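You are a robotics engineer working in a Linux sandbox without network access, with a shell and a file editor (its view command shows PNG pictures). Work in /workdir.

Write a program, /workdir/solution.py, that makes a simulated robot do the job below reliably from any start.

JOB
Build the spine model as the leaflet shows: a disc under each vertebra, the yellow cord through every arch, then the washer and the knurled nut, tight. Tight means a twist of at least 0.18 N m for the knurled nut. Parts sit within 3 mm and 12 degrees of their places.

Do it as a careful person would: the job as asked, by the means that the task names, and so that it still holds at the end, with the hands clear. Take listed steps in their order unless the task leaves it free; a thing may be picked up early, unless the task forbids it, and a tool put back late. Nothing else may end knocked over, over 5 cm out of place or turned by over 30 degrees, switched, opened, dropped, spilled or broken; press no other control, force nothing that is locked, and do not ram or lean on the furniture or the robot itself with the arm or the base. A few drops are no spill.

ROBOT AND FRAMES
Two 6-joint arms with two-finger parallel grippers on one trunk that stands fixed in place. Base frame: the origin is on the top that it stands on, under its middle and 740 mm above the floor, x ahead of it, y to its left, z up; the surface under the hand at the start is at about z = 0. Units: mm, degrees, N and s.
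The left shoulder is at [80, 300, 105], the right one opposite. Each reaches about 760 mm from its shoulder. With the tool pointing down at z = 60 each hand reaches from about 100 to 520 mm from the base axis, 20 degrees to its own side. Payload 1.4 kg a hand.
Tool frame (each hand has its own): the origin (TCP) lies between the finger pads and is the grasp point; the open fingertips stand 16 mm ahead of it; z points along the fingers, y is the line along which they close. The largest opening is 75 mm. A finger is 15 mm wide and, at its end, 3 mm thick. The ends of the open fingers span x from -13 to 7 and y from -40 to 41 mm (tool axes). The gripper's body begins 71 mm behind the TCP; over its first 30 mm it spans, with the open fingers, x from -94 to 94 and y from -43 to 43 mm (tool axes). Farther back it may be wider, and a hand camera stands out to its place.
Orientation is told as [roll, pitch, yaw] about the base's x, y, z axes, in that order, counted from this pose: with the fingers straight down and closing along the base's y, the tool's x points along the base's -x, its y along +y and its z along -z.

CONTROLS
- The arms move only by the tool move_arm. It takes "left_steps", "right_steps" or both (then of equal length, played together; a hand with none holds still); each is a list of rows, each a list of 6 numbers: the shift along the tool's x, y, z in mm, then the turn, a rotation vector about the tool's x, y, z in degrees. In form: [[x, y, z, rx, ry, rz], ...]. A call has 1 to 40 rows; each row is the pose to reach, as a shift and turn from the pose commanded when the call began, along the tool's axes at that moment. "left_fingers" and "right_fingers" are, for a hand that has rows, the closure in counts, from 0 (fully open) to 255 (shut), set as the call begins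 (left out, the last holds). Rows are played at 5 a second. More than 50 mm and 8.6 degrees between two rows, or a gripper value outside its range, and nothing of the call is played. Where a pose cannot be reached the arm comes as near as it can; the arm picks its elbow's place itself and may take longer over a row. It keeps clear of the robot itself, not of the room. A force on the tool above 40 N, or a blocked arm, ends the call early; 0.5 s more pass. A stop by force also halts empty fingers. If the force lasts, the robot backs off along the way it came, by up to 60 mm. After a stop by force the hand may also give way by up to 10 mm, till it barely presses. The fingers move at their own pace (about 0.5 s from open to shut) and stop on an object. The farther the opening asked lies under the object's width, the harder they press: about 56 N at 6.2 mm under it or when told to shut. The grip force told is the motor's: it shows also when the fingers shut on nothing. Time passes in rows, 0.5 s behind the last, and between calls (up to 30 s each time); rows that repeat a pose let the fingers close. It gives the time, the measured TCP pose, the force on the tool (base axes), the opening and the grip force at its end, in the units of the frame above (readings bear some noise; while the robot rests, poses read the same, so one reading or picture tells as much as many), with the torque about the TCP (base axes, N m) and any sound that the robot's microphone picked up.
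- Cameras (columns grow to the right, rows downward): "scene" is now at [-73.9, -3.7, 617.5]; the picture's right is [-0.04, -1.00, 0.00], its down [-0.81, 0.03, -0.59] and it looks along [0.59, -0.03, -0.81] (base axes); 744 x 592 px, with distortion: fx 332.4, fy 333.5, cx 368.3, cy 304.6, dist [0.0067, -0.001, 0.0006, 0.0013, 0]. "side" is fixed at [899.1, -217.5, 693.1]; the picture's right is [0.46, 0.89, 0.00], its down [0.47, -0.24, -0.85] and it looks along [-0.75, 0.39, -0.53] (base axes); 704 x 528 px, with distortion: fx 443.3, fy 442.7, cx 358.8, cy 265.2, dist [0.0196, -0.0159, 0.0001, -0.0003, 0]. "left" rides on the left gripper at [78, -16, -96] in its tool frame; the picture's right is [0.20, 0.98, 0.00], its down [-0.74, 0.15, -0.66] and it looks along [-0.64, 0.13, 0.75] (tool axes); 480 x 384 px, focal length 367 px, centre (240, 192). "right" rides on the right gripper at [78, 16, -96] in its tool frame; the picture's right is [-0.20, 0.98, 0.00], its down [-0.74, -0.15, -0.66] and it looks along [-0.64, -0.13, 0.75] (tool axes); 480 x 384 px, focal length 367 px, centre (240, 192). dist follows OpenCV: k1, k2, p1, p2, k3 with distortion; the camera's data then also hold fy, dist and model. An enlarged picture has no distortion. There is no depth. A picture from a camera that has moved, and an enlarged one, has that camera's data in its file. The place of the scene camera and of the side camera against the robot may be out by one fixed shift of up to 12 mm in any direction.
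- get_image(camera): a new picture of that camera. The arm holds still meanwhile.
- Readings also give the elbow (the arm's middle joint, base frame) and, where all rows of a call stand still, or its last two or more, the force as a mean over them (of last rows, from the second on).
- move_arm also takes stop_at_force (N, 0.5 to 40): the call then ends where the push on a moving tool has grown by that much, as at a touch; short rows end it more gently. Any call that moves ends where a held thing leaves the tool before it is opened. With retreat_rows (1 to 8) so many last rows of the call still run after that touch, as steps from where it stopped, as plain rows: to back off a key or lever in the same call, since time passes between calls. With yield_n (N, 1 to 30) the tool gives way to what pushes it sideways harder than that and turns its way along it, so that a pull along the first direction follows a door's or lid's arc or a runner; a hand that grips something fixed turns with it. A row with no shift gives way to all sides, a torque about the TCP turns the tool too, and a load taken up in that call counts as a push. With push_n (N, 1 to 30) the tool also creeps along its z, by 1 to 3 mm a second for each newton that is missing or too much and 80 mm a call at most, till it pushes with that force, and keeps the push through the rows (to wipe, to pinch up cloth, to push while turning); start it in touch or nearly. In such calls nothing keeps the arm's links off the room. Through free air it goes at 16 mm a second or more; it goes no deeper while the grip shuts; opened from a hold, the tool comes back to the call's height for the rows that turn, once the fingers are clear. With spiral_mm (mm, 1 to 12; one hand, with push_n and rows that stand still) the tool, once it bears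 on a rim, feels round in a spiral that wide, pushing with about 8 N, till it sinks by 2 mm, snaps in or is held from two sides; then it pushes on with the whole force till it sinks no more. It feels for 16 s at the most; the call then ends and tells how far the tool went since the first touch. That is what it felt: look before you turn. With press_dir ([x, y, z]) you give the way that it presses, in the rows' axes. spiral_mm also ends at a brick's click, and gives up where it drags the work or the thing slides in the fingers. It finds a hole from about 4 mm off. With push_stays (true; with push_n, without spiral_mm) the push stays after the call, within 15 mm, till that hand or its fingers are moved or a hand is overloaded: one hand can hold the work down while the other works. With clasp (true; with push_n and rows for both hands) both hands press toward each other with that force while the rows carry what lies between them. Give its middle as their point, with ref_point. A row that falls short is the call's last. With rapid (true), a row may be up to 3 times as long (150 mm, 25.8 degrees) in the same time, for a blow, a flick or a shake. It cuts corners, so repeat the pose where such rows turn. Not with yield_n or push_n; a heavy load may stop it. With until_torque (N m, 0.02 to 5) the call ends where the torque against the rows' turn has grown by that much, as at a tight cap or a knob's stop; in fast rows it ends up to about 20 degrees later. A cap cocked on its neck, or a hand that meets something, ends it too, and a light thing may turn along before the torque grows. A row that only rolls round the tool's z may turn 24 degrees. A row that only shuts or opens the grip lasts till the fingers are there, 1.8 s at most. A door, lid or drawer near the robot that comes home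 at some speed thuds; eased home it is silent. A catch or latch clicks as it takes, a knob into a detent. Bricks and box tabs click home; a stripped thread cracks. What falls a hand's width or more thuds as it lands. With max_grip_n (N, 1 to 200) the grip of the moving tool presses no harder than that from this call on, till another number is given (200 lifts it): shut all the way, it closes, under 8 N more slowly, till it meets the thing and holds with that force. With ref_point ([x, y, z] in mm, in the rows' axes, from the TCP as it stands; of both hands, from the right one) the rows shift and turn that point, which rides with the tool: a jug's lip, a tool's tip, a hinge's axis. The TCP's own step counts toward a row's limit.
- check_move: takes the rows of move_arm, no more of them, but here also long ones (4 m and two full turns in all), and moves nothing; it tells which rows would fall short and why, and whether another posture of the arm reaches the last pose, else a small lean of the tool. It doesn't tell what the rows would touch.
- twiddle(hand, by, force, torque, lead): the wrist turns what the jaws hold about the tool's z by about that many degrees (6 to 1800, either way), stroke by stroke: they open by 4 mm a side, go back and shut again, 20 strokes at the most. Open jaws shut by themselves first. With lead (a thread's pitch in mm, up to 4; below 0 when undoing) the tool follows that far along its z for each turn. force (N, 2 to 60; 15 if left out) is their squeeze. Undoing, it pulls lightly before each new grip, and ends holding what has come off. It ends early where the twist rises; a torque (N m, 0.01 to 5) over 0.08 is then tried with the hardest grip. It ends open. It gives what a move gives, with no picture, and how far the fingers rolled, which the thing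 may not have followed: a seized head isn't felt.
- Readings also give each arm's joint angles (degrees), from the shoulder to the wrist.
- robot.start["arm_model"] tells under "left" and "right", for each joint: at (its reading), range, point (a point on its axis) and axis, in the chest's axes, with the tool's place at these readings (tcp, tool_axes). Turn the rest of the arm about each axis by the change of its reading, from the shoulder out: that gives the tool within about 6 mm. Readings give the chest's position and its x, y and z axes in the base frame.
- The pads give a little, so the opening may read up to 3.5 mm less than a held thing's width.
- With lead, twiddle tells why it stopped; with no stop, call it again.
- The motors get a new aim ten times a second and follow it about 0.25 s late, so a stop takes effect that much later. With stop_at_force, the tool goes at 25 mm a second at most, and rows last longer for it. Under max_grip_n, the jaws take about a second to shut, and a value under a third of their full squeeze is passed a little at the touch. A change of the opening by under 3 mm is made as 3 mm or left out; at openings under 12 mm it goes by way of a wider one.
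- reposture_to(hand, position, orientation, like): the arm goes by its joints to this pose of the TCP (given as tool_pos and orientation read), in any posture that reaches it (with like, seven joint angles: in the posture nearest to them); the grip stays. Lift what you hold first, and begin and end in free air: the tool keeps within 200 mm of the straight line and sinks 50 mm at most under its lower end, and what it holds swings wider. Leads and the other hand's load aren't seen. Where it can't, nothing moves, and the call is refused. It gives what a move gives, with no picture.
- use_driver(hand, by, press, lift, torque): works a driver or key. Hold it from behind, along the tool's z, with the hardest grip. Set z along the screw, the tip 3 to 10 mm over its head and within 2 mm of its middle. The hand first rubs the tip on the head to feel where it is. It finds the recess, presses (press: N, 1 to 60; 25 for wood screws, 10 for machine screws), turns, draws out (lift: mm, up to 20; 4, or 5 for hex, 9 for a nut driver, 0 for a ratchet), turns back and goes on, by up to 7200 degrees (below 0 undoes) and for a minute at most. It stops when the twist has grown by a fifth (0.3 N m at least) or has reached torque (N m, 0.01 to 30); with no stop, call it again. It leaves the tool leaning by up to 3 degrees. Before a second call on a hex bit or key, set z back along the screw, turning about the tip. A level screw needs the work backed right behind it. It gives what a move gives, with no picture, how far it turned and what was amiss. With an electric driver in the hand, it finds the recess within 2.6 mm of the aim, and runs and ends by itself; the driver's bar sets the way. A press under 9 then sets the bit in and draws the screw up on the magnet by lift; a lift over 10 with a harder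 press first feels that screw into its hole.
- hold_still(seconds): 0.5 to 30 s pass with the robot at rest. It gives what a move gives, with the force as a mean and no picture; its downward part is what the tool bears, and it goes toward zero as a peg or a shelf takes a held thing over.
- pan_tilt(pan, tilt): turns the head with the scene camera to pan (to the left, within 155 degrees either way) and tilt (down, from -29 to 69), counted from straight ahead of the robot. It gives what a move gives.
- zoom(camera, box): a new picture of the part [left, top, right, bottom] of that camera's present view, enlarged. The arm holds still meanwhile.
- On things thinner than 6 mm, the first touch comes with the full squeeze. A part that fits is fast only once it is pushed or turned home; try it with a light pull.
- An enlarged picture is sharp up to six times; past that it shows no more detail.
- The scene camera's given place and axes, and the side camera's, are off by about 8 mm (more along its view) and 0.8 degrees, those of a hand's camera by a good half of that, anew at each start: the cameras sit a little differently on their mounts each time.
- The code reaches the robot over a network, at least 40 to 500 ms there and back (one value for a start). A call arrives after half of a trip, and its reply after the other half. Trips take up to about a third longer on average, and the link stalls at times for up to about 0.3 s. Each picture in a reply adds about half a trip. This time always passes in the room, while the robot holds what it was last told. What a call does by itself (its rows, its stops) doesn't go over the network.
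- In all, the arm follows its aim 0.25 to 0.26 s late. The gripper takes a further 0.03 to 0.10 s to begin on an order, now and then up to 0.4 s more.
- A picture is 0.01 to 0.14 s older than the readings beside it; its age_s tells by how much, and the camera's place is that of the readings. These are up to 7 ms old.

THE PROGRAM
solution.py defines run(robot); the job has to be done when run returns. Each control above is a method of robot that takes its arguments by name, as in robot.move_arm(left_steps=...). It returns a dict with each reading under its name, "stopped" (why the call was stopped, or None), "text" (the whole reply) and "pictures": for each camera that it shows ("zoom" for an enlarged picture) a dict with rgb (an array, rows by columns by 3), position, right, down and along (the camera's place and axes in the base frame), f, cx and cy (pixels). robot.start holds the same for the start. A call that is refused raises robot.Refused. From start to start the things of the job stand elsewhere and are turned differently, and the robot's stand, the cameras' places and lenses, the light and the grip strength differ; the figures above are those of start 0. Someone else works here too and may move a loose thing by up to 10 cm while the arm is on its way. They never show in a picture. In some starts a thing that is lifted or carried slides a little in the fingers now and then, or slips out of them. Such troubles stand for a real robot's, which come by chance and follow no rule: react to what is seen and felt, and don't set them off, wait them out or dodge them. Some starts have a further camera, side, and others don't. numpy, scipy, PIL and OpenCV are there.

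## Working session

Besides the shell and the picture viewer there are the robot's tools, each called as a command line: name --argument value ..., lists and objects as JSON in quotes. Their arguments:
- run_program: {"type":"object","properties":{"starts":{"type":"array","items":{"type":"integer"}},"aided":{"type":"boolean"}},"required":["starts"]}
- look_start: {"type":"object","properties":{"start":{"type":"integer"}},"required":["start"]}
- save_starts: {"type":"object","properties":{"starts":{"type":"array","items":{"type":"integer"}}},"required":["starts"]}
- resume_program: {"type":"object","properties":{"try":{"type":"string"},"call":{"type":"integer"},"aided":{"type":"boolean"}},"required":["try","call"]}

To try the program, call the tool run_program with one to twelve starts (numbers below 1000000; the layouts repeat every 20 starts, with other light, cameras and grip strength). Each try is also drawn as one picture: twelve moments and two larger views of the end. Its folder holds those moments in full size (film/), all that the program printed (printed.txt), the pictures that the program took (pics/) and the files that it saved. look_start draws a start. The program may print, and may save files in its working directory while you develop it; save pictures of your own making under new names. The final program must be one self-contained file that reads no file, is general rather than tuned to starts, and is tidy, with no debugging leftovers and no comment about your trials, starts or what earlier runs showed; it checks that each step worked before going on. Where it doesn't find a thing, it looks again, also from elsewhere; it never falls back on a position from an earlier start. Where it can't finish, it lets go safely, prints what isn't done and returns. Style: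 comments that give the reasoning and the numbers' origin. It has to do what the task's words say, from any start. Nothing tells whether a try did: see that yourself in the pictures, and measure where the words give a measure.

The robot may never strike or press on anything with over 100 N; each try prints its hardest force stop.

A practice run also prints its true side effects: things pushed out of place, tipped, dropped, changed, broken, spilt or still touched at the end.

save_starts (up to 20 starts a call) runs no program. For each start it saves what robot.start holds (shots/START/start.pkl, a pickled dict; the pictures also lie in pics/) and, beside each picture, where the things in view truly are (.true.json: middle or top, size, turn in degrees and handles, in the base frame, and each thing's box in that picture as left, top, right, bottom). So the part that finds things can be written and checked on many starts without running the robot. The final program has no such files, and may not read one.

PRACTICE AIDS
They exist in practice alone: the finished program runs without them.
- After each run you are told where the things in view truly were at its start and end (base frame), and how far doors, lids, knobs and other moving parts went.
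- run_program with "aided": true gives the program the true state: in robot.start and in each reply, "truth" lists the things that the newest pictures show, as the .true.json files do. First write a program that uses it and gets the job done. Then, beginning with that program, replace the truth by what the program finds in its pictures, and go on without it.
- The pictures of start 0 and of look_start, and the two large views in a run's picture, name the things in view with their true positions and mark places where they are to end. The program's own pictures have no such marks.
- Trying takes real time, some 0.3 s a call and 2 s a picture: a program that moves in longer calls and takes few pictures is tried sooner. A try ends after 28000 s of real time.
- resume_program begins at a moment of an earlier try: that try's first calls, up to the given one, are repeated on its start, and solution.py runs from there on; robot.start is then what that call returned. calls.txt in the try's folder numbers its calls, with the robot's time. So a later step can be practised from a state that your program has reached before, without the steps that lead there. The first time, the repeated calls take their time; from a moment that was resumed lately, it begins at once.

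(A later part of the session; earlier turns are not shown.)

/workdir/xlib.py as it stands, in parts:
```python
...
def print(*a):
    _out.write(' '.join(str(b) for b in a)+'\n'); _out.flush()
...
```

run_program --starts '[80,83,85,86,88,91,92,93,94,95,97,99]' --aided true

```text
start 80: the program ran to its end; ended at 1159 s after 642 calls; force stops 0; side effects: none; picture: runs/036_start80/film.png
truly, at the start (base frame, mm): spine stand middle [293.0, 81.0, 129.0], turned -85.0 degrees; spinal disc middle [226.0, 195.0, 14.0], turned -85.0 degrees; purple vertebra middle [418.0, -161.0, 22.0], turned 91.0 degrees; spinal disc middle [321.0, 309.0, 14.0], turned -85.0 degrees; blue vertebra middle [357.0, 207.0, 22.0], turned -95.0 degrees; spinal disc middle [529.0, 340.0, 4.0], turned -108.0 degrees; green vertebra middle [256.0, -63.0, 22.0], turned -80.0 degrees; spinal disc middle [223.0, -161.0, 14.0], turned -85.0 degrees; orange vertebra middle [225.0, 284.0, 22.0], turned -93.0 degrees; spinal disc middle [316.0, -186.0, 14.0], turned -105.0 degrees; red vertebra middle [364.0, -38.0, 22.0], turned -91.0 degrees; thick washer middle [445.0, 237.0, 12.0], turned 64.0 degrees; knurled nut middle [425.0, 100.0, 18.0], turned -105.0 degrees; muscle stimulator middle [318.0, -301.0, 59.0], turned 4.0 degrees; green lead middle [453.0, -380.0, 13.0]; electrotherapy board middle [453.0, -383.0, 5.0], turned 4.0 degrees
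truly, at the end (base frame, mm): spine stand middle [291.0, 78.0, 129.0], turned -89.0 degrees; spinal disc middle [279.0, 78.0, 76.0], turned -154.0 degrees; purple vertebra middle [305.0, 76.0, 91.0], turned -95.0 degrees; spinal disc middle [278.0, 78.0, 138.0], turned -109.0 degrees; blue vertebra middle [304.0, 81.0, 122.0], turned -84.0 degrees; spinal disc middle [278.0, 78.0, 200.0], turned -119.0 degrees; green vertebra middle [305.0, 78.0, 153.0], turned -91.0 degrees; spinal disc middle [278.0, 78.0, 107.0], turned -43.0 degrees; orange vertebra middle [305.0, 77.0, 184.0], turned -92.0 degrees; spinal disc middle [278.0, 78.0, 169.0], turned -29.0 degrees; red vertebra middle [305.0, 77.0, 215.0], turned -92.0 degrees; thick washer middle [278.0, 78.0, 229.0], turned -5.0 degrees; knurled nut middle [279.0, 78.0, 238.0], turned -180.0 degrees; red plug middle [230.0, -488.0, 17.0], turned 94.0 degrees; black plug middle [228.0, -457.0, 17.0], turned 98.0 degrees; blue plug middle [232.0, -518.0, 17.0], turned 96.0 degrees

start 83: the program ran to its end; ended at 1157 s after 611 calls; force stops 0; side effects: none; picture: runs/036_start83/film.png
truly, at the start (base frame, mm): spine stand middle [294.0, 6.0, 129.0], turned -82.0 degrees; spinal disc middle [267.0, 107.0, 14.0], turned 101.0 degrees; purple vertebra middle [431.0, -187.0, 22.0], turned -72.0 degrees; spinal disc middle [311.0, 236.0, 14.0], turned -82.0 degrees; blue vertebra middle [351.0, 136.0, 22.0], turned -92.0 degrees; spinal disc middle [434.0, 169.0, 14.0], turned 12.0 degrees; green vertebra middle [263.0, -139.0, 22.0], turned -77.0 degrees; spinal disc middle [235.0, -239.0, 14.0], turned -82.0 degrees; orange vertebra middle [215.0, 206.0, 22.0], turned -90.0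 degrees; spinal disc middle [324.0, -224.0, 14.0], turned -82.0 degrees; red vertebra middle [370.0, -109.0, 22.0], turned -88.0 degrees; thick washer middle [415.0, 99.0, 12.0], turned -82.0 degrees; knurled nut middle [435.0, -40.0, 18.0], turned -82.0 degrees; muscle stimulator middle [330.0, -374.0, 59.0], turned 6.0 degrees; blue shorts middle [455.0, 449.0, 33.0], its own corners (two of the hem, then the upper outer ends) [[507.0, 446.0, 1.0], [487.0, 564.0, 1.0], [378.0, 565.0, 5.0], [369.0, 414.0, 3.0]], the middle of its top edge [429.0, 525.0, 1.0], 19% lying open; green lead middle [468.0, -447.0, 13.0]
truly, at the end (base frame, mm): spine stand middle [290.0, 2.0, 129.0], turned -88.0 degrees; spinal disc middle [277.0, 1.0, 169.0], turned 165.0 degrees; purple vertebra middle [304.0, 2.0, 91.0], turned -90.0 degrees; spinal disc middle [277.0, 1.0, 107.0], turned -79.0 degrees; blue vertebra middle [304.0, 2.0, 122.0], turned -88.0 degrees; spinal disc middle [277.0, 1.0, 200.0], turned -15.0 degrees; green vertebra middle [303.0, 2.0, 153.0], turned -88.0 degrees; spinal disc middle [278.0, 1.0, 76.0], turned -29.0 degrees; orange vertebra middle [303.0, 2.0, 184.0], turned -88.0 degrees; spinal disc middle [277.0, 1.0, 138.0], turned -70.0 degrees; red vertebra middle [303.0, 3.0, 215.0], turned -87.0 degrees; thick washer middle [277.0, 1.0, 229.0], turned -145.0 degrees; knurled nut middle [278.0, 1.0, 238.0], turned -131.0 degrees; green plug middle [241.0, -473.0, 17.0], turned 97.0 degrees; yellow plug middle [245.0, -504.0, 17.0], turned 97.0 degrees; black plug middle [248.0, -534.0, 17.0], turned 100.0 degrees

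start 85: the program ran to its end; ended at 1063 s after 608 calls; force stops 0; side effects: none; picture: runs/036_start85/film.png
truly, at the start (base frame, mm): spine stand middle [279.0, 3.0, 129.0], turned -90.0 degrees; spinal disc middle [222.0, 123.0, 14.0], turned -90.0 degrees; purple vertebra middle [398.0, -231.0, 22.0], turned 80.0 degrees; spinal disc middle [327.0, 228.0, 14.0], turned -90.0 degrees; blue vertebra middle [353.0, 124.0, 22.0], turned -100.0 degrees; spinal disc middle [396.0, 254.0, 14.0], turned -44.0 degrees; green vertebra middle [229.0, -136.0, 22.0], turned -85.0 degrees; spinal disc middle [210.0, -238.0, 14.0], turned -106.0 degrees; orange vertebra middle [228.0, 212.0, 22.0], turned -98.0 degrees; spinal disc middle [277.0, -229.0, 14.0], turned -90.0 degrees; red vertebra middle [339.0, -121.0, 22.0], turned -96.0 degrees; thick washer middle [412.0, 78.0, 12.0], turned -90.0 degrees; knurled nut middle [439.0, -109.0, 18.0], turned -96.0 degrees; muscle stimulator middle [289.0, -390.0, 59.0], turned 1.0 degrees; blue shorts middle [491.0, 418.0, 33.0], its own corners (two of the hem, then the upper outer ends) [[542.0, 410.0, 1.0], [534.0, 530.0, 1.0], [425.0, 541.0, 5.0], [402.0, 391.0, 3.0]], the middle of its top edge [472.0, 496.0, 1.0], 19% lying open; suction unit middle [549.0, -386.0, 59.0], turned 1.0 degrees
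truly, at the end (base frame, mm): spine stand middle [279.0, 4.0, 129.0], turned -91.0 degrees; spinal disc middle [267.0, 5.0, 107.0], turned -69.0 degrees; purple vertebra middle [294.0, 2.0, 91.0], turned -94.0 degrees; spinal disc middle [266.0, 3.0, 169.0], turned -110.0 degrees; blue vertebra middle [293.0, 1.0, 122.0], turned -95.0 degrees; spinal disc middle [266.0, 3.0, 200.0], turned -63.0 degrees; green vertebra middle [294.0, 4.0, 153.0], turned -90.0 degrees; spinal disc middle [267.0, 3.0, 76.0], turned -36.0 degrees; orange vertebra middle [293.0, 4.0, 184.0], turned -90.0 degrees; spinal disc middle [267.0, 4.0, 138.0], turned -29.0 degrees; red vertebra middle [293.0, 2.0, 215.0], turned -94.0 degrees; thick washer middle [267.0, 3.0, 229.0], turned -148.0 degrees; knurled nut middle [267.0, 4.0, 238.0], turned -136.0 degrees; red plug middle [193.0, -573.0, 17.0], turned 91.0 degrees; muscle stimulator middle [289.0, -390.0, 59.0], turned 1.0 degrees; blue plug middle [194.0, -604.0, 17.0], turned 93.0 degrees

start 86: the program ran to its end; ended at 1260 s after 623 calls; force stops 0; side effects: none; picture: runs/036_start86/film.png
truly, at the start (base frame, mm): spine stand middle [345.0, 2.0, 129.0], turned -89.0 degrees; spinal disc middle [312.0, 121.0, 14.0], turned 40.0 degrees; purple vertebra middle [459.0, -205.0, 22.0], turned -79.0 degrees; spinal disc middle [391.0, 268.0, 14.0], turned 24.0 degrees; blue vertebra middle [416.0, 125.0, 22.0], turned -99.0 degrees; spinal disc middle [545.0, 266.0, 4.0], turned 7.0 degrees; green vertebra middle [298.0, -138.0, 22.0], turned -84.0 degrees; spinal disc middle [269.0, -229.0, 14.0], turned -90.0 degrees; orange vertebra middle [290.0, 210.0, 22.0], turned -97.0 degrees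; spinal disc middle [344.0, -265.0, 14.0], turned -61.0 degrees; red vertebra middle [407.0, -121.0, 22.0], turned -95.0 degrees; thick washer middle [472.0, 203.0, 12.0], turned -80.0 degrees; knurled nut middle [513.0, -110.0, 18.0], turned 23.0 degrees; muscle stimulator middle [360.0, -366.0, 59.0], turned 2.0 degrees; electrotherapy board middle [493.0, -453.0, 5.0], turned 2.0 degrees; blue shorts middle [554.0, 444.0, 33.0], its own corners (two of the hem, then the upper outer ends) [[605.0, 437.0, 1.0], [595.0, 556.0, 1.0], [487.0, 566.0, 5.0], [465.0, 416.0, 3.0]], the middle of its top edge [533.0, 522.0, 1.0], 19% lying open
truly, at the end (base frame, mm): spine stand middle [346.0, 2.0, 129.0], turned -89.0 degrees; spinal disc middle [334.0, 2.0, 107.0], turned 37.0 degrees; purple vertebra middle [360.0, 4.0, 91.0], turned -85.0 degrees; spinal disc middle [335.0, 2.0, 138.0], turned -3.0 degrees; blue vertebra middle [361.0, 0.0, 122.0], turned -95.0 degrees; spinal disc middle [334.0, 1.0, 200.0], turned -33.0 degrees; green vertebra middle [361.0, 1.0, 153.0], turned -91.0 degrees; spinal disc middle [334.0, 3.0, 76.0], turned -29.0 degrees; orange vertebra middle [361.0, 2.0, 184.0], turned -90.0 degrees; spinal disc middle [334.0, 2.0, 169.0], turned 39.0 degrees; red vertebra middle [360.0, 1.0, 215.0], turned -90.0 degrees; thick washer middle [335.0, 1.0, 229.0], turned -139.0 degrees; knurled nut middle [334.0, 2.0, 238.0], turned -37.0 degrees; yellow plug middle [265.0, -488.0, 17.0], turned 92.0 degrees; green plug middle [264.0, -457.0, 17.0], turned 92.0 degrees; black plug middle [265.0, -519.0, 17.0], turned 95.0 degrees

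start 88: the program ran to its end; ended at 1015 s after 588 calls; force stops 0; side effects: none; picture: runs/036_start88/film.png
truly, at the start (base frame, mm): spine stand middle [348.0, 6.0, 129.0], turned -87.0 degrees; spinal disc middle [262.0, 105.0, 14.0], turned -2.0 degrees; purple vertebra middle [469.0, -198.0, 22.0], turned -77.0 degrees; spinal disc middle [386.0, 247.0, 14.0], turned 90.0 degrees; blue vertebra middle [415.0, 131.0, 22.0], turned -97.0 degrees; spinal disc middle [458.0, 244.0, 14.0], turned 170.0 degrees; green vertebra middle [305.0, -136.0, 22.0], turned -82.0 degrees; spinal disc middle [269.0, -234.0, 14.0], turned -87.0 degrees; orange vertebra middle [283.0, 221.0, 22.0], turned 25.0 degrees; spinal disc middle [359.0, -226.0, 14.0], turned -87.0 degrees; red vertebra middle [414.0, -115.0, 22.0], turned -93.0 degrees; thick washer middle [495.0, 158.0, 12.0], turned -22.0 degrees; knurled nut middle [484.0, 44.0, 18.0], turned 128.0 degrees; muscle stimulator middle [356.0, -352.0, 59.0], turned 2.0 degrees; green lead middle [488.0, -436.0, 13.0]; electrotherapy board middle [488.0, -438.0, 5.0], turned 2.0 degrees
truly, at the end (base frame, mm): spine stand middle [348.0, 6.0, 129.0], turned -87.0 degrees; spinal disc middle [336.0, 6.0, 107.0], turned 30.0 degrees; purple vertebra middle [363.0, 4.0, 91.0], turned -92.0 degrees; spinal disc middle [336.0, 5.0, 169.0], turned 75.0 degrees; blue vertebra middle [363.0, 7.0, 122.0], turned -86.0 degrees; spinal disc middle [336.0, 6.0, 200.0], turned 141.0 degrees; green vertebra middle [363.0, 7.0, 153.0], turned -85.0 degrees; spinal disc middle [336.0, 6.0, 76.0], turned -29.0 degrees; orange vertebra middle [364.0, 6.0, 184.0], turned -88.0 degrees; spinal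 disc middle [336.0, 6.0, 138.0], turned -52.0 degrees; red vertebra middle [363.0, 5.0, 215.0], turned -90.0 degrees; thick washer middle [336.0, 5.0, 229.0], turned -84.0 degrees; knurled nut middle [336.0, 6.0, 238.0], turned 54.0 degrees; yellow plug middle [261.0, -474.0, 17.0], turned 92.0 degrees; black plug middle [262.0, -505.0, 17.0], turned 100.0 degrees; green plug middle [260.0, -443.0, 17.0], turned 92.0 degrees

start 91: the program ran to its end; ended at 1179 s after 616 calls; force stops 0; side effects: none; picture: runs/036_start91/film.png
truly, at the start (base frame, mm): spine stand middle [284.0, -9.0, 129.0], turned -86.0 degrees; spinal disc middle [219.0, 107.0, 14.0], turned -86.0 degrees; purple vertebra middle [406.0, -211.0, 22.0], turned -76.0 degrees; spinal disc middle [317.0, 219.0, 14.0], turned -86.0 degrees; blue vertebra middle [350.0, 116.0, 22.0], turned -96.0 degrees; spinal disc middle [414.0, 278.0, 11.0], turned 154.0 degrees; green vertebra middle [216.0, -154.0, 22.0], turned 88.0 degrees; spinal disc middle [207.0, -249.0, 14.0], turned -86.0 degrees; orange vertebra middle [198.0, 201.0, 22.0], turned -31.0 degrees; spinal disc middle [313.0, -213.0, 14.0], turned -175.0 degrees; red vertebra middle [351.0, -129.0, 22.0], turned -92.0 degrees; thick washer middle [411.0, 75.0, 12.0], turned -86.0 degrees; knurled nut middle [447.0, -84.0, 18.0], turned 109.0 degrees; muscle stimulator middle [300.0, -373.0, 59.0], turned 4.0 degrees; suction unit middle [560.0, -356.0, 59.0], turned 4.0 degrees; blue shorts middle [463.0, 444.0, 33.0], its own corners (two of the hem, then the upper outer ends) [[515.0, 439.0, 1.0], [500.0, 557.0, 1.0], [391.0, 563.0, 5.0], [376.0, 412.0, 3.0]], the middle of its top edge [440.0,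 521.0, 1.0], 19% lying open
truly, at the end (base frame, mm): spine stand middle [284.0, -8.0, 129.0], turned -87.0 degrees; spinal disc middle [272.0, -9.0, 76.0], turned -104.0 degrees; purple vertebra middle [299.0, -5.0, 91.0], turned -84.0 degrees; spinal disc middle [273.0, -9.0, 107.0], turned -107.0 degrees; blue vertebra middle [298.0, -10.0, 122.0], turned -92.0 degrees; spinal disc middle [272.0, -9.0, 169.0], turned 75.0 degrees; green vertebra middle [298.0, -8.0, 153.0], turned -88.0 degrees; spinal disc middle [272.0, -10.0, 200.0], turned 10.0 degrees; orange vertebra middle [299.0, -9.0, 184.0], turned -89.0 degrees; spinal disc middle [272.0, -9.0, 138.0], turned -91.0 degrees; red vertebra middle [298.0, -9.0, 215.0], turned -87.0 degrees; thick washer middle [272.0, -10.0, 229.0], turned -135.0 degrees; knurled nut middle [272.0, -9.0, 238.0], turned 51.0 degrees; yellow plug middle [210.0, -499.0, 17.0], turned 94.0 degrees; green plug middle [208.0, -468.0, 17.0], turned 94.0 degrees; black plug middle [212.0, -529.0, 17.0], turned 98.0 degrees

start 92: the program ran to its end; ended at 1204 s after 607 calls; force stops 0; side effects: none; picture: runs/036_start92/film.png
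truly, at the start (base frame, mm): spine stand middle [338.0, 45.0, 129.0], turned -84.0 degrees; spinal disc middle [254.0, 154.0, 14.0], turned 58.0 degrees; purple vertebra middle [468.0, -153.0, 22.0], turned -74.0 degrees; spinal disc middle [362.0, 273.0, 14.0], turned -84.0 degrees; blue vertebra middle [399.0, 172.0, 22.0], turned -94.0 degrees; spinal disc middle [484.0, 339.0, 9.0], turned -48.0 degrees; green vertebra middle [302.0, -100.0, 22.0], turned -79.0 degrees; spinal disc middle [271.0, -199.0, 14.0], turned -84.0 degrees; orange vertebra middle [265.0, 246.0, 22.0], turned -92.0 degrees; spinal disc middle [360.0, -186.0, 14.0], turned -84.0 degrees; red vertebra middle [410.0, -73.0, 22.0], turned -90.0 degrees; thick washer middle [462.0, 133.0, 12.0], turned -84.0 degrees; knurled nut middle [483.0, 84.0, 18.0], turned 162.0 degrees; muscle stimulator middle [369.0, -319.0, 59.0], turned 6.0 degrees; electrotherapy board middle [508.0, -395.0, 5.0], turned 6.0 degrees; green plug middle [280.0, -417.0, 17.0], turned 96.0 degrees
truly, at the end (base frame, mm): spine stand middle [330.0, 39.0, 129.0], turned -93.0 degrees; spinal disc middle [318.0, 40.0, 76.0], turned 69.0 degrees; purple vertebra middle [344.0, 39.0, 91.0], turned -90.0 degrees; spinal disc middle [318.0, 40.0, 138.0], turned -113.0 degrees; blue vertebra middle [344.0, 40.0, 122.0], turned -89.0 degrees; spinal disc middle [318.0, 40.0, 200.0], turned -162.0 degrees; green vertebra middle [344.0, 37.0, 153.0], turned -96.0 degrees; spinal disc middle [318.0, 40.0, 107.0], turned -27.0 degrees; orange vertebra middle [344.0, 39.0, 184.0], turned -93.0 degrees; spinal disc middle [318.0, 40.0, 169.0], turned -58.0 degrees; red vertebra middle [344.0, 38.0, 215.0], turned -95.0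 degrees; thick washer middle [318.0, 40.0, 229.0], turned -133.0 degrees; knurled nut middle [318.0, 40.0, 238.0], turned 65.0 degrees; black plug middle [286.0, -479.0, 17.0], turned 100.0 degrees; yellow plug middle [283.0, -448.0, 17.0], turned 96.0 degrees; red plug middle [290.0, -510.0, 17.0], turned 97.0 degrees

start 93: the program ran to its end; ended at 629 s after 354 calls; force stops 0; side effects: none; picture: runs/036_start93/film.png
truly, at the start (base frame, mm): spine stand middle [345.0, 12.0, 129.0], turned -89.0 degrees; spinal disc middle [270.0, 113.0, 14.0], turned -82.0 degrees; purple vertebra middle [458.0, -196.0, 22.0], turned -79.0 degrees; spinal disc middle [367.0, 285.0, 13.0], turned 69.0 degrees; blue vertebra middle [417.0, 134.0, 22.0], turned -99.0 degrees; spinal disc middle [624.0, 286.0, 4.0], turned 112.0 degrees; green vertebra middle [297.0, -128.0, 22.0], turned -84.0 degrees; spinal disc middle [286.0, -225.0, 14.0], turned -21.0 degrees; orange vertebra middle [269.0, 253.0, 22.0], turned -147.0 degrees; spinal disc middle [361.0, -256.0, 14.0], turned 76.0 degrees; red vertebra middle [407.0, -112.0, 22.0], turned -95.0 degrees; thick washer middle [477.0, 89.0, 12.0], turned -89.0 degrees; knurled nut middle [500.0, -60.0, 18.0], turned 157.0 degrees; muscle stimulator middle [344.0, -353.0, 59.0], turned 1.0 degrees; green lead middle [476.0, -439.0, 13.0]; electrotherapy board middle [476.0, -441.0, 5.0], turned 1.0 degrees
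truly, at the end (base frame, mm): spine stand middle [345.0, 12.0, 129.0], turned -89.0 degrees; spinal disc middle [332.0, 11.0, 107.0], turned -58.0 degrees; purple vertebra middle [359.0, 13.0, 91.0], turned -88.0 degrees; spinal disc middle [333.0, 13.0, 138.0], turned -8.0 degrees; blue vertebra middle [359.0, 13.0, 122.0], turned -89.0 degrees; spinal disc middle [624.0, 286.0, 4.0], turned 112.0 degrees; green vertebra middle [360.0, 12.0, 153.0], turned -89.0 degrees; spinal disc middle [332.0, 12.0, 76.0], turned 29.0 degrees; orange vertebra middle [359.0, 12.0, 184.0], turned -90.0 degrees; spinal disc middle [332.0, 12.0, 168.0], turned 178.0 degrees; red vertebra middle [407.0, -112.0, 22.0], turned -95.0 degrees; thick washer middle [477.0, 89.0, 12.0], turned -89.0 degrees; knurled nut middle [500.0, -60.0, 18.0], turned 157.0 degrees; black plug middle [248.0, -505.0, 17.0], turned 95.0 degrees; yellow plug middle [248.0, -474.0, 17.0], turned 91.0 degrees; red plug middle [249.0, -536.0, 17.0], turned 92.0 degrees
Not done: no hand can get at the disc. Still to go on: disc, red vertebra, washer, nut; the nut is not tight.

start 94: the program ran to its end; ended at 1125 s after 631 calls; force stops 0; side effects: none; picture: runs/036_start94/film.png
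truly, at the start (base frame, mm): spine stand middle [316.0, 11.0, 129.0], turned -90.0 degrees; spinal disc middle [265.0, 157.0, 14.0], turned 108.0 degrees; purple vertebra middle [425.0, -199.0, 22.0], turned -80.0 degrees; spinal disc middle [354.0, 272.0, 14.0], turned -48.0 degrees; blue vertebra middle [390.0, 132.0, 22.0], turned -100.0 degrees; spinal disc middle [448.0, 249.0, 14.0], turned -122.0 degrees; green vertebra middle [265.0, -128.0, 22.0], turned -85.0 degrees; spinal disc middle [219.0, -236.0, 14.0], turned 170.0 degrees; orange vertebra middle [246.0, 298.0, 17.0], turned -54.0 degrees; spinal disc middle [313.0, -221.0, 14.0], turned -90.0 degrees; red vertebra middle [375.0, -114.0, 22.0], turned -96.0 degrees; thick washer middle [496.0, 283.0, 2.0], turned 77.0 degrees; knurled nut middle [474.0, 12.0, 18.0], turned -23.0 degrees; muscle stimulator middle [308.0, -354.0, 59.0], turned 0.0 degrees; green lead middle [438.0, -442.0, 13.0]; electrotherapy board middle [438.0, -444.0, 5.0], turned 0.0 degrees
truly, at the end (base frame, mm): spine stand middle [316.0, 12.0, 129.0], turned -91.0 degrees; spinal disc middle [304.0, 12.0, 138.0], turned 65.0 degrees; purple vertebra middle [330.0, 11.0, 91.0], turned -92.0 degrees; spinal disc middle [303.0, 12.0, 169.0], turned -99.0 degrees; blue vertebra middle [330.0, 9.0, 122.0], turned -96.0 degrees; spinal disc middle [304.0, 12.0, 200.0], turned -153.0 degrees; green vertebra middle [330.0, 11.0, 153.0], turned -92.0 degrees; spinal disc middle [303.0, 12.0, 76.0], turned -129.0 degrees; orange vertebra middle [329.0, 10.0, 184.0], turned -93.0 degrees; spinal disc middle [304.0, 12.0, 107.0], turned -67.0 degrees; red vertebra middle [330.0, 11.0, 215.0], turned -92.0 degrees; thick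 washer middle [303.0, 11.0, 229.0], turned -40.0 degrees; knurled nut middle [304.0, 12.0, 238.0], turned -100.0 degrees; black plug middle [209.0, -503.0, 17.0], turned 94.0 degrees; yellow plug middle [209.0, -473.0, 17.0], turned 90.0 degrees; red plug middle [209.0, -535.0, 17.0], turned 90.0 degrees

start 95: the program ran to its end; ended at 1045 s after 607 calls; force stops 0; side effects: none; picture: runs/036_start95/film.png
truly, at the start (base frame, mm): spine stand middle [323.0, -12.0, 129.0], turned -95.0 degrees; spinal disc middle [271.0, 126.0, 14.0], turned -127.0 degrees; purple vertebra middle [413.0, -232.0, 22.0], turned -85.0 degrees; spinal disc middle [399.0, 231.0, 14.0], turned 31.0 degrees; blue vertebra middle [373.0, 122.0, 22.0], turned 177.0 degrees; spinal disc middle [550.0, 206.0, 4.0], turned -179.0 degrees; green vertebra middle [260.0, -147.0, 22.0], turned -90.0 degrees; spinal disc middle [205.0, -261.0, 14.0], turned 122.0 degrees; orange vertebra middle [299.0, 257.0, 22.0], turned -19.0 degrees; spinal disc middle [281.0, -272.0, 14.0], turned 105.0 degrees; red vertebra middle [371.0, -142.0, 22.0], turned -101.0 degrees; thick washer middle [491.0, 84.0, 12.0], turned 38.0 degrees; knurled nut middle [453.0, -126.0, 18.0], turned 164.0 degrees; muscle stimulator middle [275.0, -391.0, 59.0], turned -6.0 degrees; suction unit middle [534.0, -420.0, 59.0], turned -6.0 degrees; blue shorts middle [579.0, 384.0, 33.0], its own corners (two of the hem, then the upper outer ends) [[629.0, 370.0, 1.0], [636.0, 489.0, 1.0], [530.0, 514.0, 5.0], [488.0, 369.0, 3.0]], the middle of its top edge [570.0, 464.0, 1.0], 19% lying open
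truly, at the end (base frame, mm): spine stand middle [322.0, -12.0, 129.0], turned -95.0 degrees; spinal disc middle [310.0, -11.0, 107.0], turned -113.0 degrees; purple vertebra middle [337.0, -16.0, 91.0], turned -99.0 degrees; spinal disc middle [311.0, -10.0, 138.0], turned -26.0 degrees; blue vertebra middle [337.0, -13.0, 122.0], turned -96.0 degrees; spinal disc middle [310.0, -11.0, 169.0], turned 143.0 degrees; green vertebra middle [336.0, -14.0, 153.0], turned -96.0 degrees; spinal disc middle [310.0, -12.0, 200.0], turned -167.0 degrees; orange vertebra middle [337.0, -14.0, 184.0], turned -95.0 degrees; spinal disc middle [311.0, -11.0, 76.0], turned 156.0 degrees; red vertebra middle [336.0, -15.0, 215.0], turned -97.0 degrees; thick washer middle [310.0, -11.0, 229.0], turned -46.0 degrees; knurled nut middle [311.0, -11.0, 238.0], turned 87.0 degrees; muscle stimulator middle [275.0, -391.0, 59.0], turned -6.0 degrees; yellow lead middle [391.0, -524.0, 13.0]; black lead middle [387.0, -554.0, 13.0]

start 97: the program ran to its end; ended at 1555 s after 713 calls; force stops 0; side effects: none; picture: runs/036_start97/film.png
truly, at the start (base frame, mm): spine stand middle [310.0, 46.0, 129.0], turned -83.0 degrees; spinal disc middle [246.0, 191.0, 14.0], turned 142.0 degrees; purple vertebra middle [443.0, -150.0, 22.0], turned -73.0 degrees; spinal disc middle [331.0, 276.0, 14.0], turned -83.0 degrees; blue vertebra middle [369.0, 175.0, 22.0], turned -93.0 degrees; spinal disc middle [429.0, 310.0, 14.0], turned 53.0 degrees; green vertebra middle [251.0, -108.0, 22.0], turned 87.0 degrees; spinal disc middle [246.0, -198.0, 14.0], turned -83.0 degrees; orange vertebra middle [205.0, 300.0, 24.0], turned -129.0 degrees; spinal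 disc middle [335.0, -184.0, 14.0], turned -83.0 degrees; red vertebra middle [383.0, -70.0, 22.0], turned -89.0 degrees; thick washer middle [433.0, 137.0, 12.0], turned -83.0 degrees; knurled nut middle [481.0, -62.0, 18.0], turned -119.0 degrees; muscle stimulator middle [346.0, -317.0, 59.0], turned 7.0 degrees; green lead middle [485.0, -389.0, 13.0]; electrotherapy board middle [485.0, -391.0, 5.0], turned 7.0 degrees
truly, at the end (base frame, mm): spine stand middle [303.0, 40.0, 129.0], turned -92.0 degrees; spinal disc middle [292.0, 41.0, 76.0], turned 68.0 degrees; purple vertebra middle [317.0, 39.0, 91.0], turned -94.0 degrees; spinal disc middle [291.0, 41.0, 107.0], turned -143.0 degrees; blue vertebra middle [317.0, 39.0, 122.0], turned -94.0 degrees; spinal disc middle [291.0, 41.0, 200.0], turned 22.0 degrees; green vertebra middle [317.0, 39.0, 153.0], turned -96.0 degrees; spinal disc middle [291.0, 41.0, 138.0], turned -6.0 degrees; orange vertebra middle [318.0, 39.0, 184.0], turned -96.0 degrees; spinal disc middle [291.0, 41.0, 169.0], turned -53.0 degrees; red vertebra middle [317.0, 37.0, 215.0], turned -98.0 degrees; thick washer middle [291.0, 42.0, 229.0], turned -144.0 degrees; knurled nut middle [291.0, 41.0, 238.0], turned -171.0 degrees; black plug middle [265.0, -477.0, 17.0], turned 101.0 degrees; red plug middle [269.0, -508.0, 17.0], turned 97.0 degrees; yellow plug middle [262.0, -447.0, 17.0], turned 97.0 degrees

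start 99: the program ran to its end; ended at 1077 s after 599 calls; force stops 0; side effects: none; picture: runs/036_start99/film.png
truly, at the start (base frame, mm): spine stand middle [317.0, -35.0, 129.0], turned -86.0 degrees; spinal disc middle [278.0, 83.0, 14.0], turned -84.0 degrees; purple vertebra middle [442.0, -237.0, 22.0], turned -76.0 degrees; spinal disc middle [348.0, 193.0, 14.0], turned -86.0 degrees; blue vertebra middle [382.0, 90.0, 22.0], turned -96.0 degrees; spinal disc middle [446.0, 212.0, 14.0], turned 3.0 degrees; green vertebra middle [277.0, -179.0, 22.0], turned -81.0 degrees; spinal disc middle [262.0, -280.0, 14.0], turned 150.0 degrees; orange vertebra middle [240.0, 211.0, 22.0], turned 102.0 degrees; spinal disc middle [332.0, -267.0, 14.0], turned -86.0 degrees; red vertebra middle [386.0, -155.0, 22.0], turned -92.0 degrees; thick washer middle [467.0, 124.0, 12.0], turned 2.0 degrees; knurled nut middle [479.0, -97.0, 18.0], turned -26.0 degrees; muscle stimulator middle [351.0, -411.0, 59.0], turned 3.0 degrees; blue shorts middle [522.0, 404.0, 33.0], its own corners (two of the hem, then the upper outer ends) [[573.0, 398.0, 1.0], [560.0, 517.0, 1.0], [451.0, 524.0, 5.0], [434.0, 373.0, 3.0]], the middle of its top edge [499.0, 481.0, 1.0], 19% lying open; green lead middle [486.0, -492.0, 13.0]
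truly, at the end (base frame, mm): spine stand middle [317.0, -36.0, 129.0], turned -86.0 degrees; spinal disc middle [305.0, -36.0, 138.0], turned -71.0 degrees; purple vertebra middle [331.0, -34.0, 91.0], turned -83.0 degrees; spinal disc middle [305.0, -37.0, 169.0], turned -71.0 degrees; blue vertebra middle [331.0, -34.0, 122.0], turned -85.0 degrees; spinal disc middle [305.0, -37.0, 200.0], turned -13.0 degrees; green vertebra middle [332.0, -35.0, 153.0], turned -86.0 degrees; spinal disc middle [305.0, -37.0, 76.0], turned -146.0 degrees; orange vertebra middle [331.0, -35.0, 184.0], turned -85.0 degrees; spinal disc middle [305.0, -36.0, 107.0], turned -63.0 degrees; red vertebra middle [331.0, -36.0, 215.0], turned -88.0 degrees; thick washer middle [305.0, -37.0, 229.0], turned -55.0 degrees; knurled nut middle [305.0, -37.0, 238.0], turned -85.0 degrees; green plug middle [257.0, -505.0, 17.0], turned 94.0 degrees; yellow plug middle [259.0, -536.0, 17.0], turned 94.0 degrees; black plug middle [261.0, -567.0, 17.0], turned 97.0 degrees
```

```bash
cd /workdir; python3 sm.py 036 40 | sed -E 's/\|[a-z]+\.[lr] [0-9]x[0-9]+s[0-9]+ //g' | grep .; cat > t21.py <<'E'
import re,glob,sys,numpy as np
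for d in sorted(glob.glob(f'runs/{sys.argv[1]}_*')):
    rel=[];rows=[]
    for l in open(d+'/out.txt'):
        if '] true ' not in l: continue
        m=re.findall(r"\('(.....)', \[[^\]]*\], (-?[\d.]+)",l); y={k:float(v) for k,v in m}
        tag=l.split('] true ')[1].split(' (')[0].strip()
        if len(y)<2: rows.append((tag,None)); continue
        a=y['stand']-y['d nut']
        if rel: a=rel[-1]+((a-rel[-1]+60)%360-60)
        rel.append(a); rows.append((tag,a-rel[0]))
    if not rows: continue
    k=next(i for i,r in enumerate(rows) if r[0].startswith('felt'))
    print(d[-7:],' '.join(f"{r[1]:.0f}" if r[1] is not None else '?' for r in rows[k-4:k]),'|',' '.join((f"{r[1]:.0f}" if r[1] is not None else '?')+(':'+r[0].split()[1].replace('0.','.') if r[0].startswith('felt') else '/') for r in rows[k:])[:700])
E
python3 t21.py 036
```

```text
036_start80 stage:pur stage:ora [447 787s swing right[123.35][-4.65]] 18 strokes, twist 0.32 end 1159s cpu 65 
036_start83 |gre.l <208 green is not where it was> stage:ora [439 785s swing right[118.34][-9.66]] 18 strokes, twist 0.32 end 1157s cpu 64 
036_start85 stage:pur stage:ora [444 727s swing left[6.75][-113.25]] 20 strokes, twist 0.36 end 1063s cpu 63 
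036_start86 stage:ora |was.l <376 left arm stopped: stopped in row 6 (left> [452 871s swing left[16.67][-111.33]] 18 strokes, twist 0.36 end 1260s cpu 62 
036_start88 |blu.l <165 left arm stopped: stopped in row 6 (left> stage:ora [447 707s swing left[17.12][-110.88]] 18 strokes, twist 0.36 end 1015s cpu 64 
036_start91 stage:gre <212 green is not where it was> stage:gre stage:dis [468 844s swing left[7.37][-120.63]] 18 strokes, twist 0.33 end 1179s cpu 69 
036_start92 stage:ora [430 814s swing right[114.72][-13.28]] 18 strokes, twist 0.32 end 1204s cpu 60 
036_start93 |dis.l <188 disc is not where it was> <309 no hand can get at disc> <317 no hand can get at disc> <324 no hand can get at disc> <330 no hand can get at disc> <336 no hand can get at disc> <342 no hand can get at disc> <348 no hand can get at disc> <354 no hand can get at disc> <354 GAVEUP no hand can get at disc> end 606s cpu 66 
036_start94 stage:ora |nut.l <396 nut is not where it was> [459 770s swing left[15.67][-112.33]] 18 strokes, twist 0.33 end 1125s cpu 64 
036_start95 |was.l <359 fingers did not close on washer> |was.l <376 fingers did not close on washer> 0x900s45 0x900s64 [458 726s swing left[13.4][-114.6]] 18 strokes, twist 0.35 end 1045s cpu 62 
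036_start97 stage:gre stage:ora [464 1019s swing right[119.73][-8.27]] 19 strokes, twist 0.30 end 1554s cpu 68 
036_start99 stage:gre stage:ora [452 756s swing left[9.75][-118.25]] 18 strokes, twist 0.36 end 1077s cpu 62 
start80 1790 1916 2039 2161 | 2161:.01 2178:.11 2190:.19 2198:.24 2200:.18 2202:.30 2202:.16 2203:.14 2202:-.07 2207:.23 2210:.32 2215:.26 2218:.36 2222:.30 2222/
start83 1779 1896 2028 2144 | 2144:.02 2168:.15 2177:.15 2186:.13 2194:.26 2198:.25 2202:.28 2205:.31 2208:.32 2212:.36 2212/
start85 1875 2000 2120 2176 | 2176:.03 2189:.09 2203:.22 2210:.26 2214:.30 2218:.35 2222:.42 2222/
start86 1878 2013 2148 2175 | 2175:.02 2181:.03 2196:.23 2201:.22 2207:.22 2212:.22 2218:.33 2223:.27 2228:.36 2232:.40 2232/
start88 1838 1964 2085 2182 | 2182:.01 2199:.23 2204:.21 2209:.37 2214:.37 2214/
start91 1859 1992 2129 2172 | 2172:-.01 2186:.11 2189:.04 2198:.24 2202:.28 2207:.37 2207/
start92 1796 1928 2059 2167 | 2167:.02 2184:.22 2192:.23 2197:.21 2202:.20 2208:.26 2211:.26 2215:.28 2218:.27 2222:.32 2226:.35 2226/
start94 1793 1922 2047 2166 | 2166:.00 2181:.15 2190:.18 2197:.18 2204:.18 2209:.25 2209:.14 2209:.02 2216:.27 2221:.39 2221/
start95 1827 1953 2069 2175 | 2175:.03 2191:.18 2200:.06 2241:.02 2251:.39 2252:.36 2252/
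start97 1771 1898 2021 2146 | 2146:.04 2163:.09 2178:.18 2187:.15 2197:.22 2203:.24 2209:.23 2214:.29 2217:.27 2220:.30 2222:.32 2222:.21 2223:.27 2223:.04 2227:.18 2227/ 2227:.02 2227:.14 2228:.15 2227:.06 2227:-.04 2227:.35 2230:.30 2230/
start99 1779 1912 2044 2172 | 2172:-.01 2188:.11 2199:.17 2206:.14 2213:.36 2216:.33 2216/
```

```bash
cd /workdir && grep -E ' (true|tighten|nut -?[0-9])' runs/036_start95/out.txt | tail -14 | cut -c1-170; ./py '
C=[c for c in stream("runs/036_start95/replay.pkl") if "refused" not in c[2]]
for n in range(566,598):
    name,kw,r=C[n]
    if name=="get_image": continue
    print(n,name,r.get("left_force"), r.get("left_torque"), r.get("left_width"), r.get("left_grasp_force"), [l for l in r["text"].split("\n") if not l.startswith(("left_","right_","chest","head","clock"))])
'; grep -E "^\[(35[0-9]|3[6-9][0-9]|4[0-2][0-9]) " runs/036_start95/out.txt | grep -v -E "trim|seen|checkp" | cut -c1-150
```

```text
[543 944s] true after 1917 ('stand', [323.0, -12.0, 129.0], -95.0, 0) ('d nut', [311.0, -11.0, 239.0], 26.0, 0)
[548 958s] true after 2045 ('stand', [323.0, -12.0, 129.0], -95.0, 0) ('d nut', [311.0, -11.0, 238.0], -90.0, 0)
[553 972s] true after 2173 ('stand', [323.0, -12.0, 129.0], -95.0, 0) ('d nut', [311.0, -11.0, 238.0], 164.0, 0)
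[560 983s] true felt 0.03 az 5.7 w 47.0 ('stand', [323.0, -12.0, 129.0], -95.0, 0) ('d nut', [311.0, -11.0, 238.0], 164.0, 0)
[567 991s] true felt 0.18 az -10.1 w 25.2 ('stand', [323.0, -12.0, 129.0], -95.0, 0) ('d nut', [311.0, -11.0, 238.0], 148.0, 0)
[573 997s] true felt 0.06 az -19.7 w 25.2 ('stand', [323.0, -12.0, 129.0], -95.0, 0) ('d nut', [311.0, -11.0, 238.0], 139.0, 0)
[581 1006s] true felt 0.02 az -60.6 w 25.2 ('stand', [323.0, -12.0, 129.0], -95.0, 0) ('d nut', [311.0, -11.0, 238.0], 98.0, 0)
[587 1012s] true felt 0.39 az -75.1 w 25.5 ('stand', [323.0, -12.0, 129.0], -95.0, 0) ('d nut', [311.0, -11.0, 238.0], 88.0, 0)
[593 1017s] true felt 0.36 az -80.4 w 26.1 ('stand', [322.0, -12.0, 129.0], -95.0, 0) ('d nut', [310.0, -11.0, 238.0], 87.0, 0)
[593 1017s] tighten 0.03 [ 0.    0.15  0.04  0.03 -0.02 -0.    0.36  0.33] 26.10 51.20
[595 1019s] true after 2259 ('stand', [322.0, -12.0, 129.0], -95.0, 0) ('d nut', [310.0, -11.0, 238.0], 87.0, 0)
[597 1021s] nut -114.60 0.59 [-1.28 -1.43  0.44] [318.39 -18.72 229.68]
[599 1024s] nut -50.60 0.58 [ 1.49 -1.02  2.38] [321.15 -18.31 231.62]
[601 1027s] nut 13.40 0.60 [-0.21  1.07 -0.22] [319.45 -16.22 229.02]
566 hold_still [-2.9, -0.5, -1.2] [-0.37, -0.2, 0.16] 25.2 50.8 []
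568 move_arm [0.9, -1.5, -0.8] [-0.24, -0.13, 0.08] 25.2 51.2 ["left joints allow a turn about the tool's z of: [140.0, -100.0]"]
569 hold_still [-2.7, 0.5, 0.4] [-0.26, -0.05, 0.11] 25.2 50.9 []
570 hold_still [-1.4, 0.7, -0.4] [-0.29, 0.01, 0.06] 25.2 50.7 []
571 hold_still [-0.7, -0.8, -0.2] [-0.27, -0.03, 0.05] 25.2 51.1 []
572 hold_still [-1.3, -0.4, -0.1] [-0.23, 0.07, 0.04] 25.2 51.1 []
574 move_arm [-0.5, -0.4, 0.4] [-0.32, -0.14, 0.06] 25.2 50.7 ["left joints allow a turn about the tool's z of: [130.0, -110.0]"]
575 move_arm [-0.3, 0.5, -0.2] [-0.25, 0.19, 0.01] 25.2 50.5 ["left joints allow a turn about the tool's z of: [120.0, -110.0]"]
576 move_arm [2.3, -2.5, -1.3] [-0.26, 0.19, 0.1] 25.2 51.2 ["left joints allow a turn about the tool's z of: [110.0, -120.0]"]
577 hold_still [-0.1, 0.4, 0.4] [-0.16, 0.06, 0.07] 25.2 50.4 []
578 hold_still [1.7, -1.3, 0.5] [0.03, 0.17, 0.04] 25.2 50.3 []
579 hold_still [2.2, -1.7, 0.1] [-0.01, 0.15, -0.01] 25.2 51.0 []
580 hold_still [2.3, -1.6, -0.1] [-0.23, 0.06, -0.01] 25.2 51.0 []
582 move_arm [-0.3, -3.7, -0.3] [0.13, 0.39, 0.33] 25.5 51.2 ["left joints allow a turn about the tool's z of: [100.0, -130.0]"]
583 hold_still [1.0, -4.6, -0.4] [0.16, 0.36, 0.32] 25.5 50.7 []
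584 hold_still [-1.1, -2.9, 0.5] [0.08, 0.2, 0.49] 25.5 51.1 []
585 hold_still [-1.4, -4.0, -0.3] [0.14, 0.33, 0.43] 25.5 50.8 []
586 hold_still [-0.6, -2.8, 0.4] [0.08, 0.28, 0.33] 25.5 51.2 []
588 move_arm [-6.0, -2.2, -2.2] [-0.06, -0.09, 0.92] 26.1 51.3 ["left joints allow a turn about the tool's z of: [100.0, -140.0]"]
589 hold_still [-0.6, -4.0, -1.7] [0.1, 0.38, 0.47] 26.1 51.5 []
590 hold_still [-0.6, -2.3, -0.8] [0.04, 0.31, 0.36] 26.1 51.0 []
591 hold_still [-1.7, -3.3, -1.1] [0.05, 0.37, 0.32] 26.1 50.9 []
592 hold_still [-0.3, -4.0, -1.4] [0.06, 0.34, 0.28] 26.1 51.2 []
594 move_arm [0.1, -0.4, -1.1] [0.01, -0.01, 0.06] 47.0 0.1 ["left joints allow a turn about the tool's z of: [100.0, -140.0]"]
596 move_arm [-3.7, -0.7, -0.8] [0.01, -0.03, 0.06] 47.0 0.1 ["left joints allow a turn about the tool's z of: [40.0, -200.0]"]
597 zoom None None None None ['2.27 times; it has an f, cx and cy of its own']
[350 562s] seated red vertebra 0.57 [-0.76 -0.74  0.17] [0.   0.   0.05]
[350 562s] fetch washer left 1.46 [500.18  74.63   9.63] az -30.00 above 16.56
[353 566s] look washer 0.79 [499.6   74.57   8.91] [-0.59 -0.05 -0.71] -0.24 0.00
[356 570s] arrived [-0.69 -0.54 -0.18]
[357 574s] gripped 0.00 26.00 39.00 [ 3.58 -1.4   3.28]
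[359 577s] TROUBLE the fingers did not close on the washer
[367 586s] base 0.68 [-0.04 -0.   -0.  ] 0.00
[367 586s] fetch washer left 1.32 [499.6   74.57   8.91] az -10.00 above 16.56
[370 594s] look washer 0.81 [498.86  74.26   8.86] [-0.73 -0.31 -0.05] 0.11 0.00
[373 597s] arrived [-0.81  0.42 -0.9 ]
[374 601s] gripped 0.00 26.00 20.60 [ 1.06 -0.49  0.37]
[376 604s] TROUBLE the fingers did not close on the washer
[384 609s] base 0.68 [-0.06 -0.   -0.  ] 0.00
[384 609s] found washer 0.70 [519.08  72.67   4.26] 0.81 22.09
[384 609s] fetch washer left -5.46 [519.08  72.67   4.26] az -10.00 above 16.56
[387 618s] look washer 0.64 [518.49  71.83   1.65] [-0.59 -0.84 -2.62] 0.74 27.27
[390 622s] arrived [1.06 0.03 1.42]
[392 626s] gripped 23.20 26.00 24.80 [ 0.37  0.03 -3.81]
[401 641s] beside [-1.22  0.06  0.  ] [-3.05 -1.87 -0.  ] 18.49
[404 643s] beside [-0.68  0.93  0.  ] [-3.1  -2.15 -0.  ] 5.82
[407 645s] beside [-0.8   0.07  0.  ] [-0.87 -0.81 -0.  ] 0.58
[408 646s] lower 229.00 [-0.13  0.3  -0.43] [1.9, -1.9, 1.9]
[409 648s] lower 217.00 [-0.    0.17  2.28] [1.5, -2.4, 1.3]
[413 652s] seated washer 0.50 [-1.32  1.45 -2.98] [ 0.    0.   -0.06]
[415 654s] seated washer 0.45 [-1.6  -1.12 -5.96] [0.   0.   0.47]
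[418 662s] seated washer 0.64 [-0.43  1.67 -2.25] [0.   0.   0.44]
[418 662s] fetch nut right 2.10 [ 458.04 -135.26    9.86] az 20.00 above 21.26
[421 668s] look nut 0.70 [ 461.   -132.77    8.18] [ 2.96  2.49 -1.68] -0.44 0.00
[424 672s] arrived [-0.8  -1.04 -1.01]
[425 674s] gripped 26.70 27.40 22.00 [-0.63 -1.   -1.24]
```

```bash
cd /workdir && ./py '
for run in ("036_start95","036_start91"):
  C=[c for c in stream(f"runs/{run}/replay.pkl") if "refused" not in c[2]]
  last=None
  for n in range(400,len(C)):
    name,kw,r=C[n]
    T=r.get("truth") or []; T=T.get("things",[]) if isinstance(T,dict) else T
    s=sorted((t["centre"][2],t.get("tilt")) for t in T if "centre" in t and t["centre"][2]>160 and any(k in t["name"] for k in("disc","washer","vertebra")))
    nut=[t for t in T if "nut" in t["name"]]
    if name=="get_image" and s!=last: print(n,s,nut[0]["centre"],nut[0]["yaw"]); last=s
  print(nut)
'; grep -i -h -o -E "sound.*|heard.*" runs/036*/calls.txt | sort | uniq -c | head; ./py '
import collections
c=collections.Counter()
for d in glob.glob("runs/036_*"):
    for i,(name,kw,r) in enumerate(stream(d+"/replay.pkl")):
        for l in r.get("text","").split("\n"):
            if any(k in l.lower() for k in ("sound","heard","crack","click","thud")): c[(d[-2:],i,l[:80])]+=1
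print(c)'
```

```text
468 [(168.0, 0), (184.0, 0), (199.0, 0), (215.0, 0), (228.0, 0)] [311.0, -11.0, 244.0] 179.0
523 [(169.0, 0), (184.0, 0), (200.0, 0), (215.0, 0), (229.0, 0)] [311.0, -11.0, 240.0] -178.0
581 [(169.0, 0), (184.0, 0), (200.0, 0), (215.0, 0), (228.0, 0)] [311.0, -11.0, 238.0] 98.0
587 [(169.0, 0), (184.0, 0), (200.0, 0), (215.0, 0), (229.0, 0)] [311.0, -11.0, 238.0] 88.0
[{'name': 'knurled nut', 'centre': [311.0, -11.0, 238.0], 'size': [28.0, 28.0, 15.0], 'yaw': 87.0, 'tilt': 0, 'foot_top_z': [231.0, 246.0]}]
478 [(168.0, 0), (184.0, 0), (199.0, 0), (215.0, 0), (228.0, 0)] [272.0, -9.0, 244.0] 99.0
533 [(169.0, 0), (184.0, 0), (200.0, 0), (215.0, 0), (229.0, 0)] [272.0, -9.0, 240.0] 86.0
[{'name': 'knurled nut', 'centre': [272.0, -9.0, 238.0], 'size': [28.0, 28.0, 15.0], 'yaw': 51.0, 'tilt': 0, 'foot_top_z': [231.0, 246.0]}]
Counter()
```

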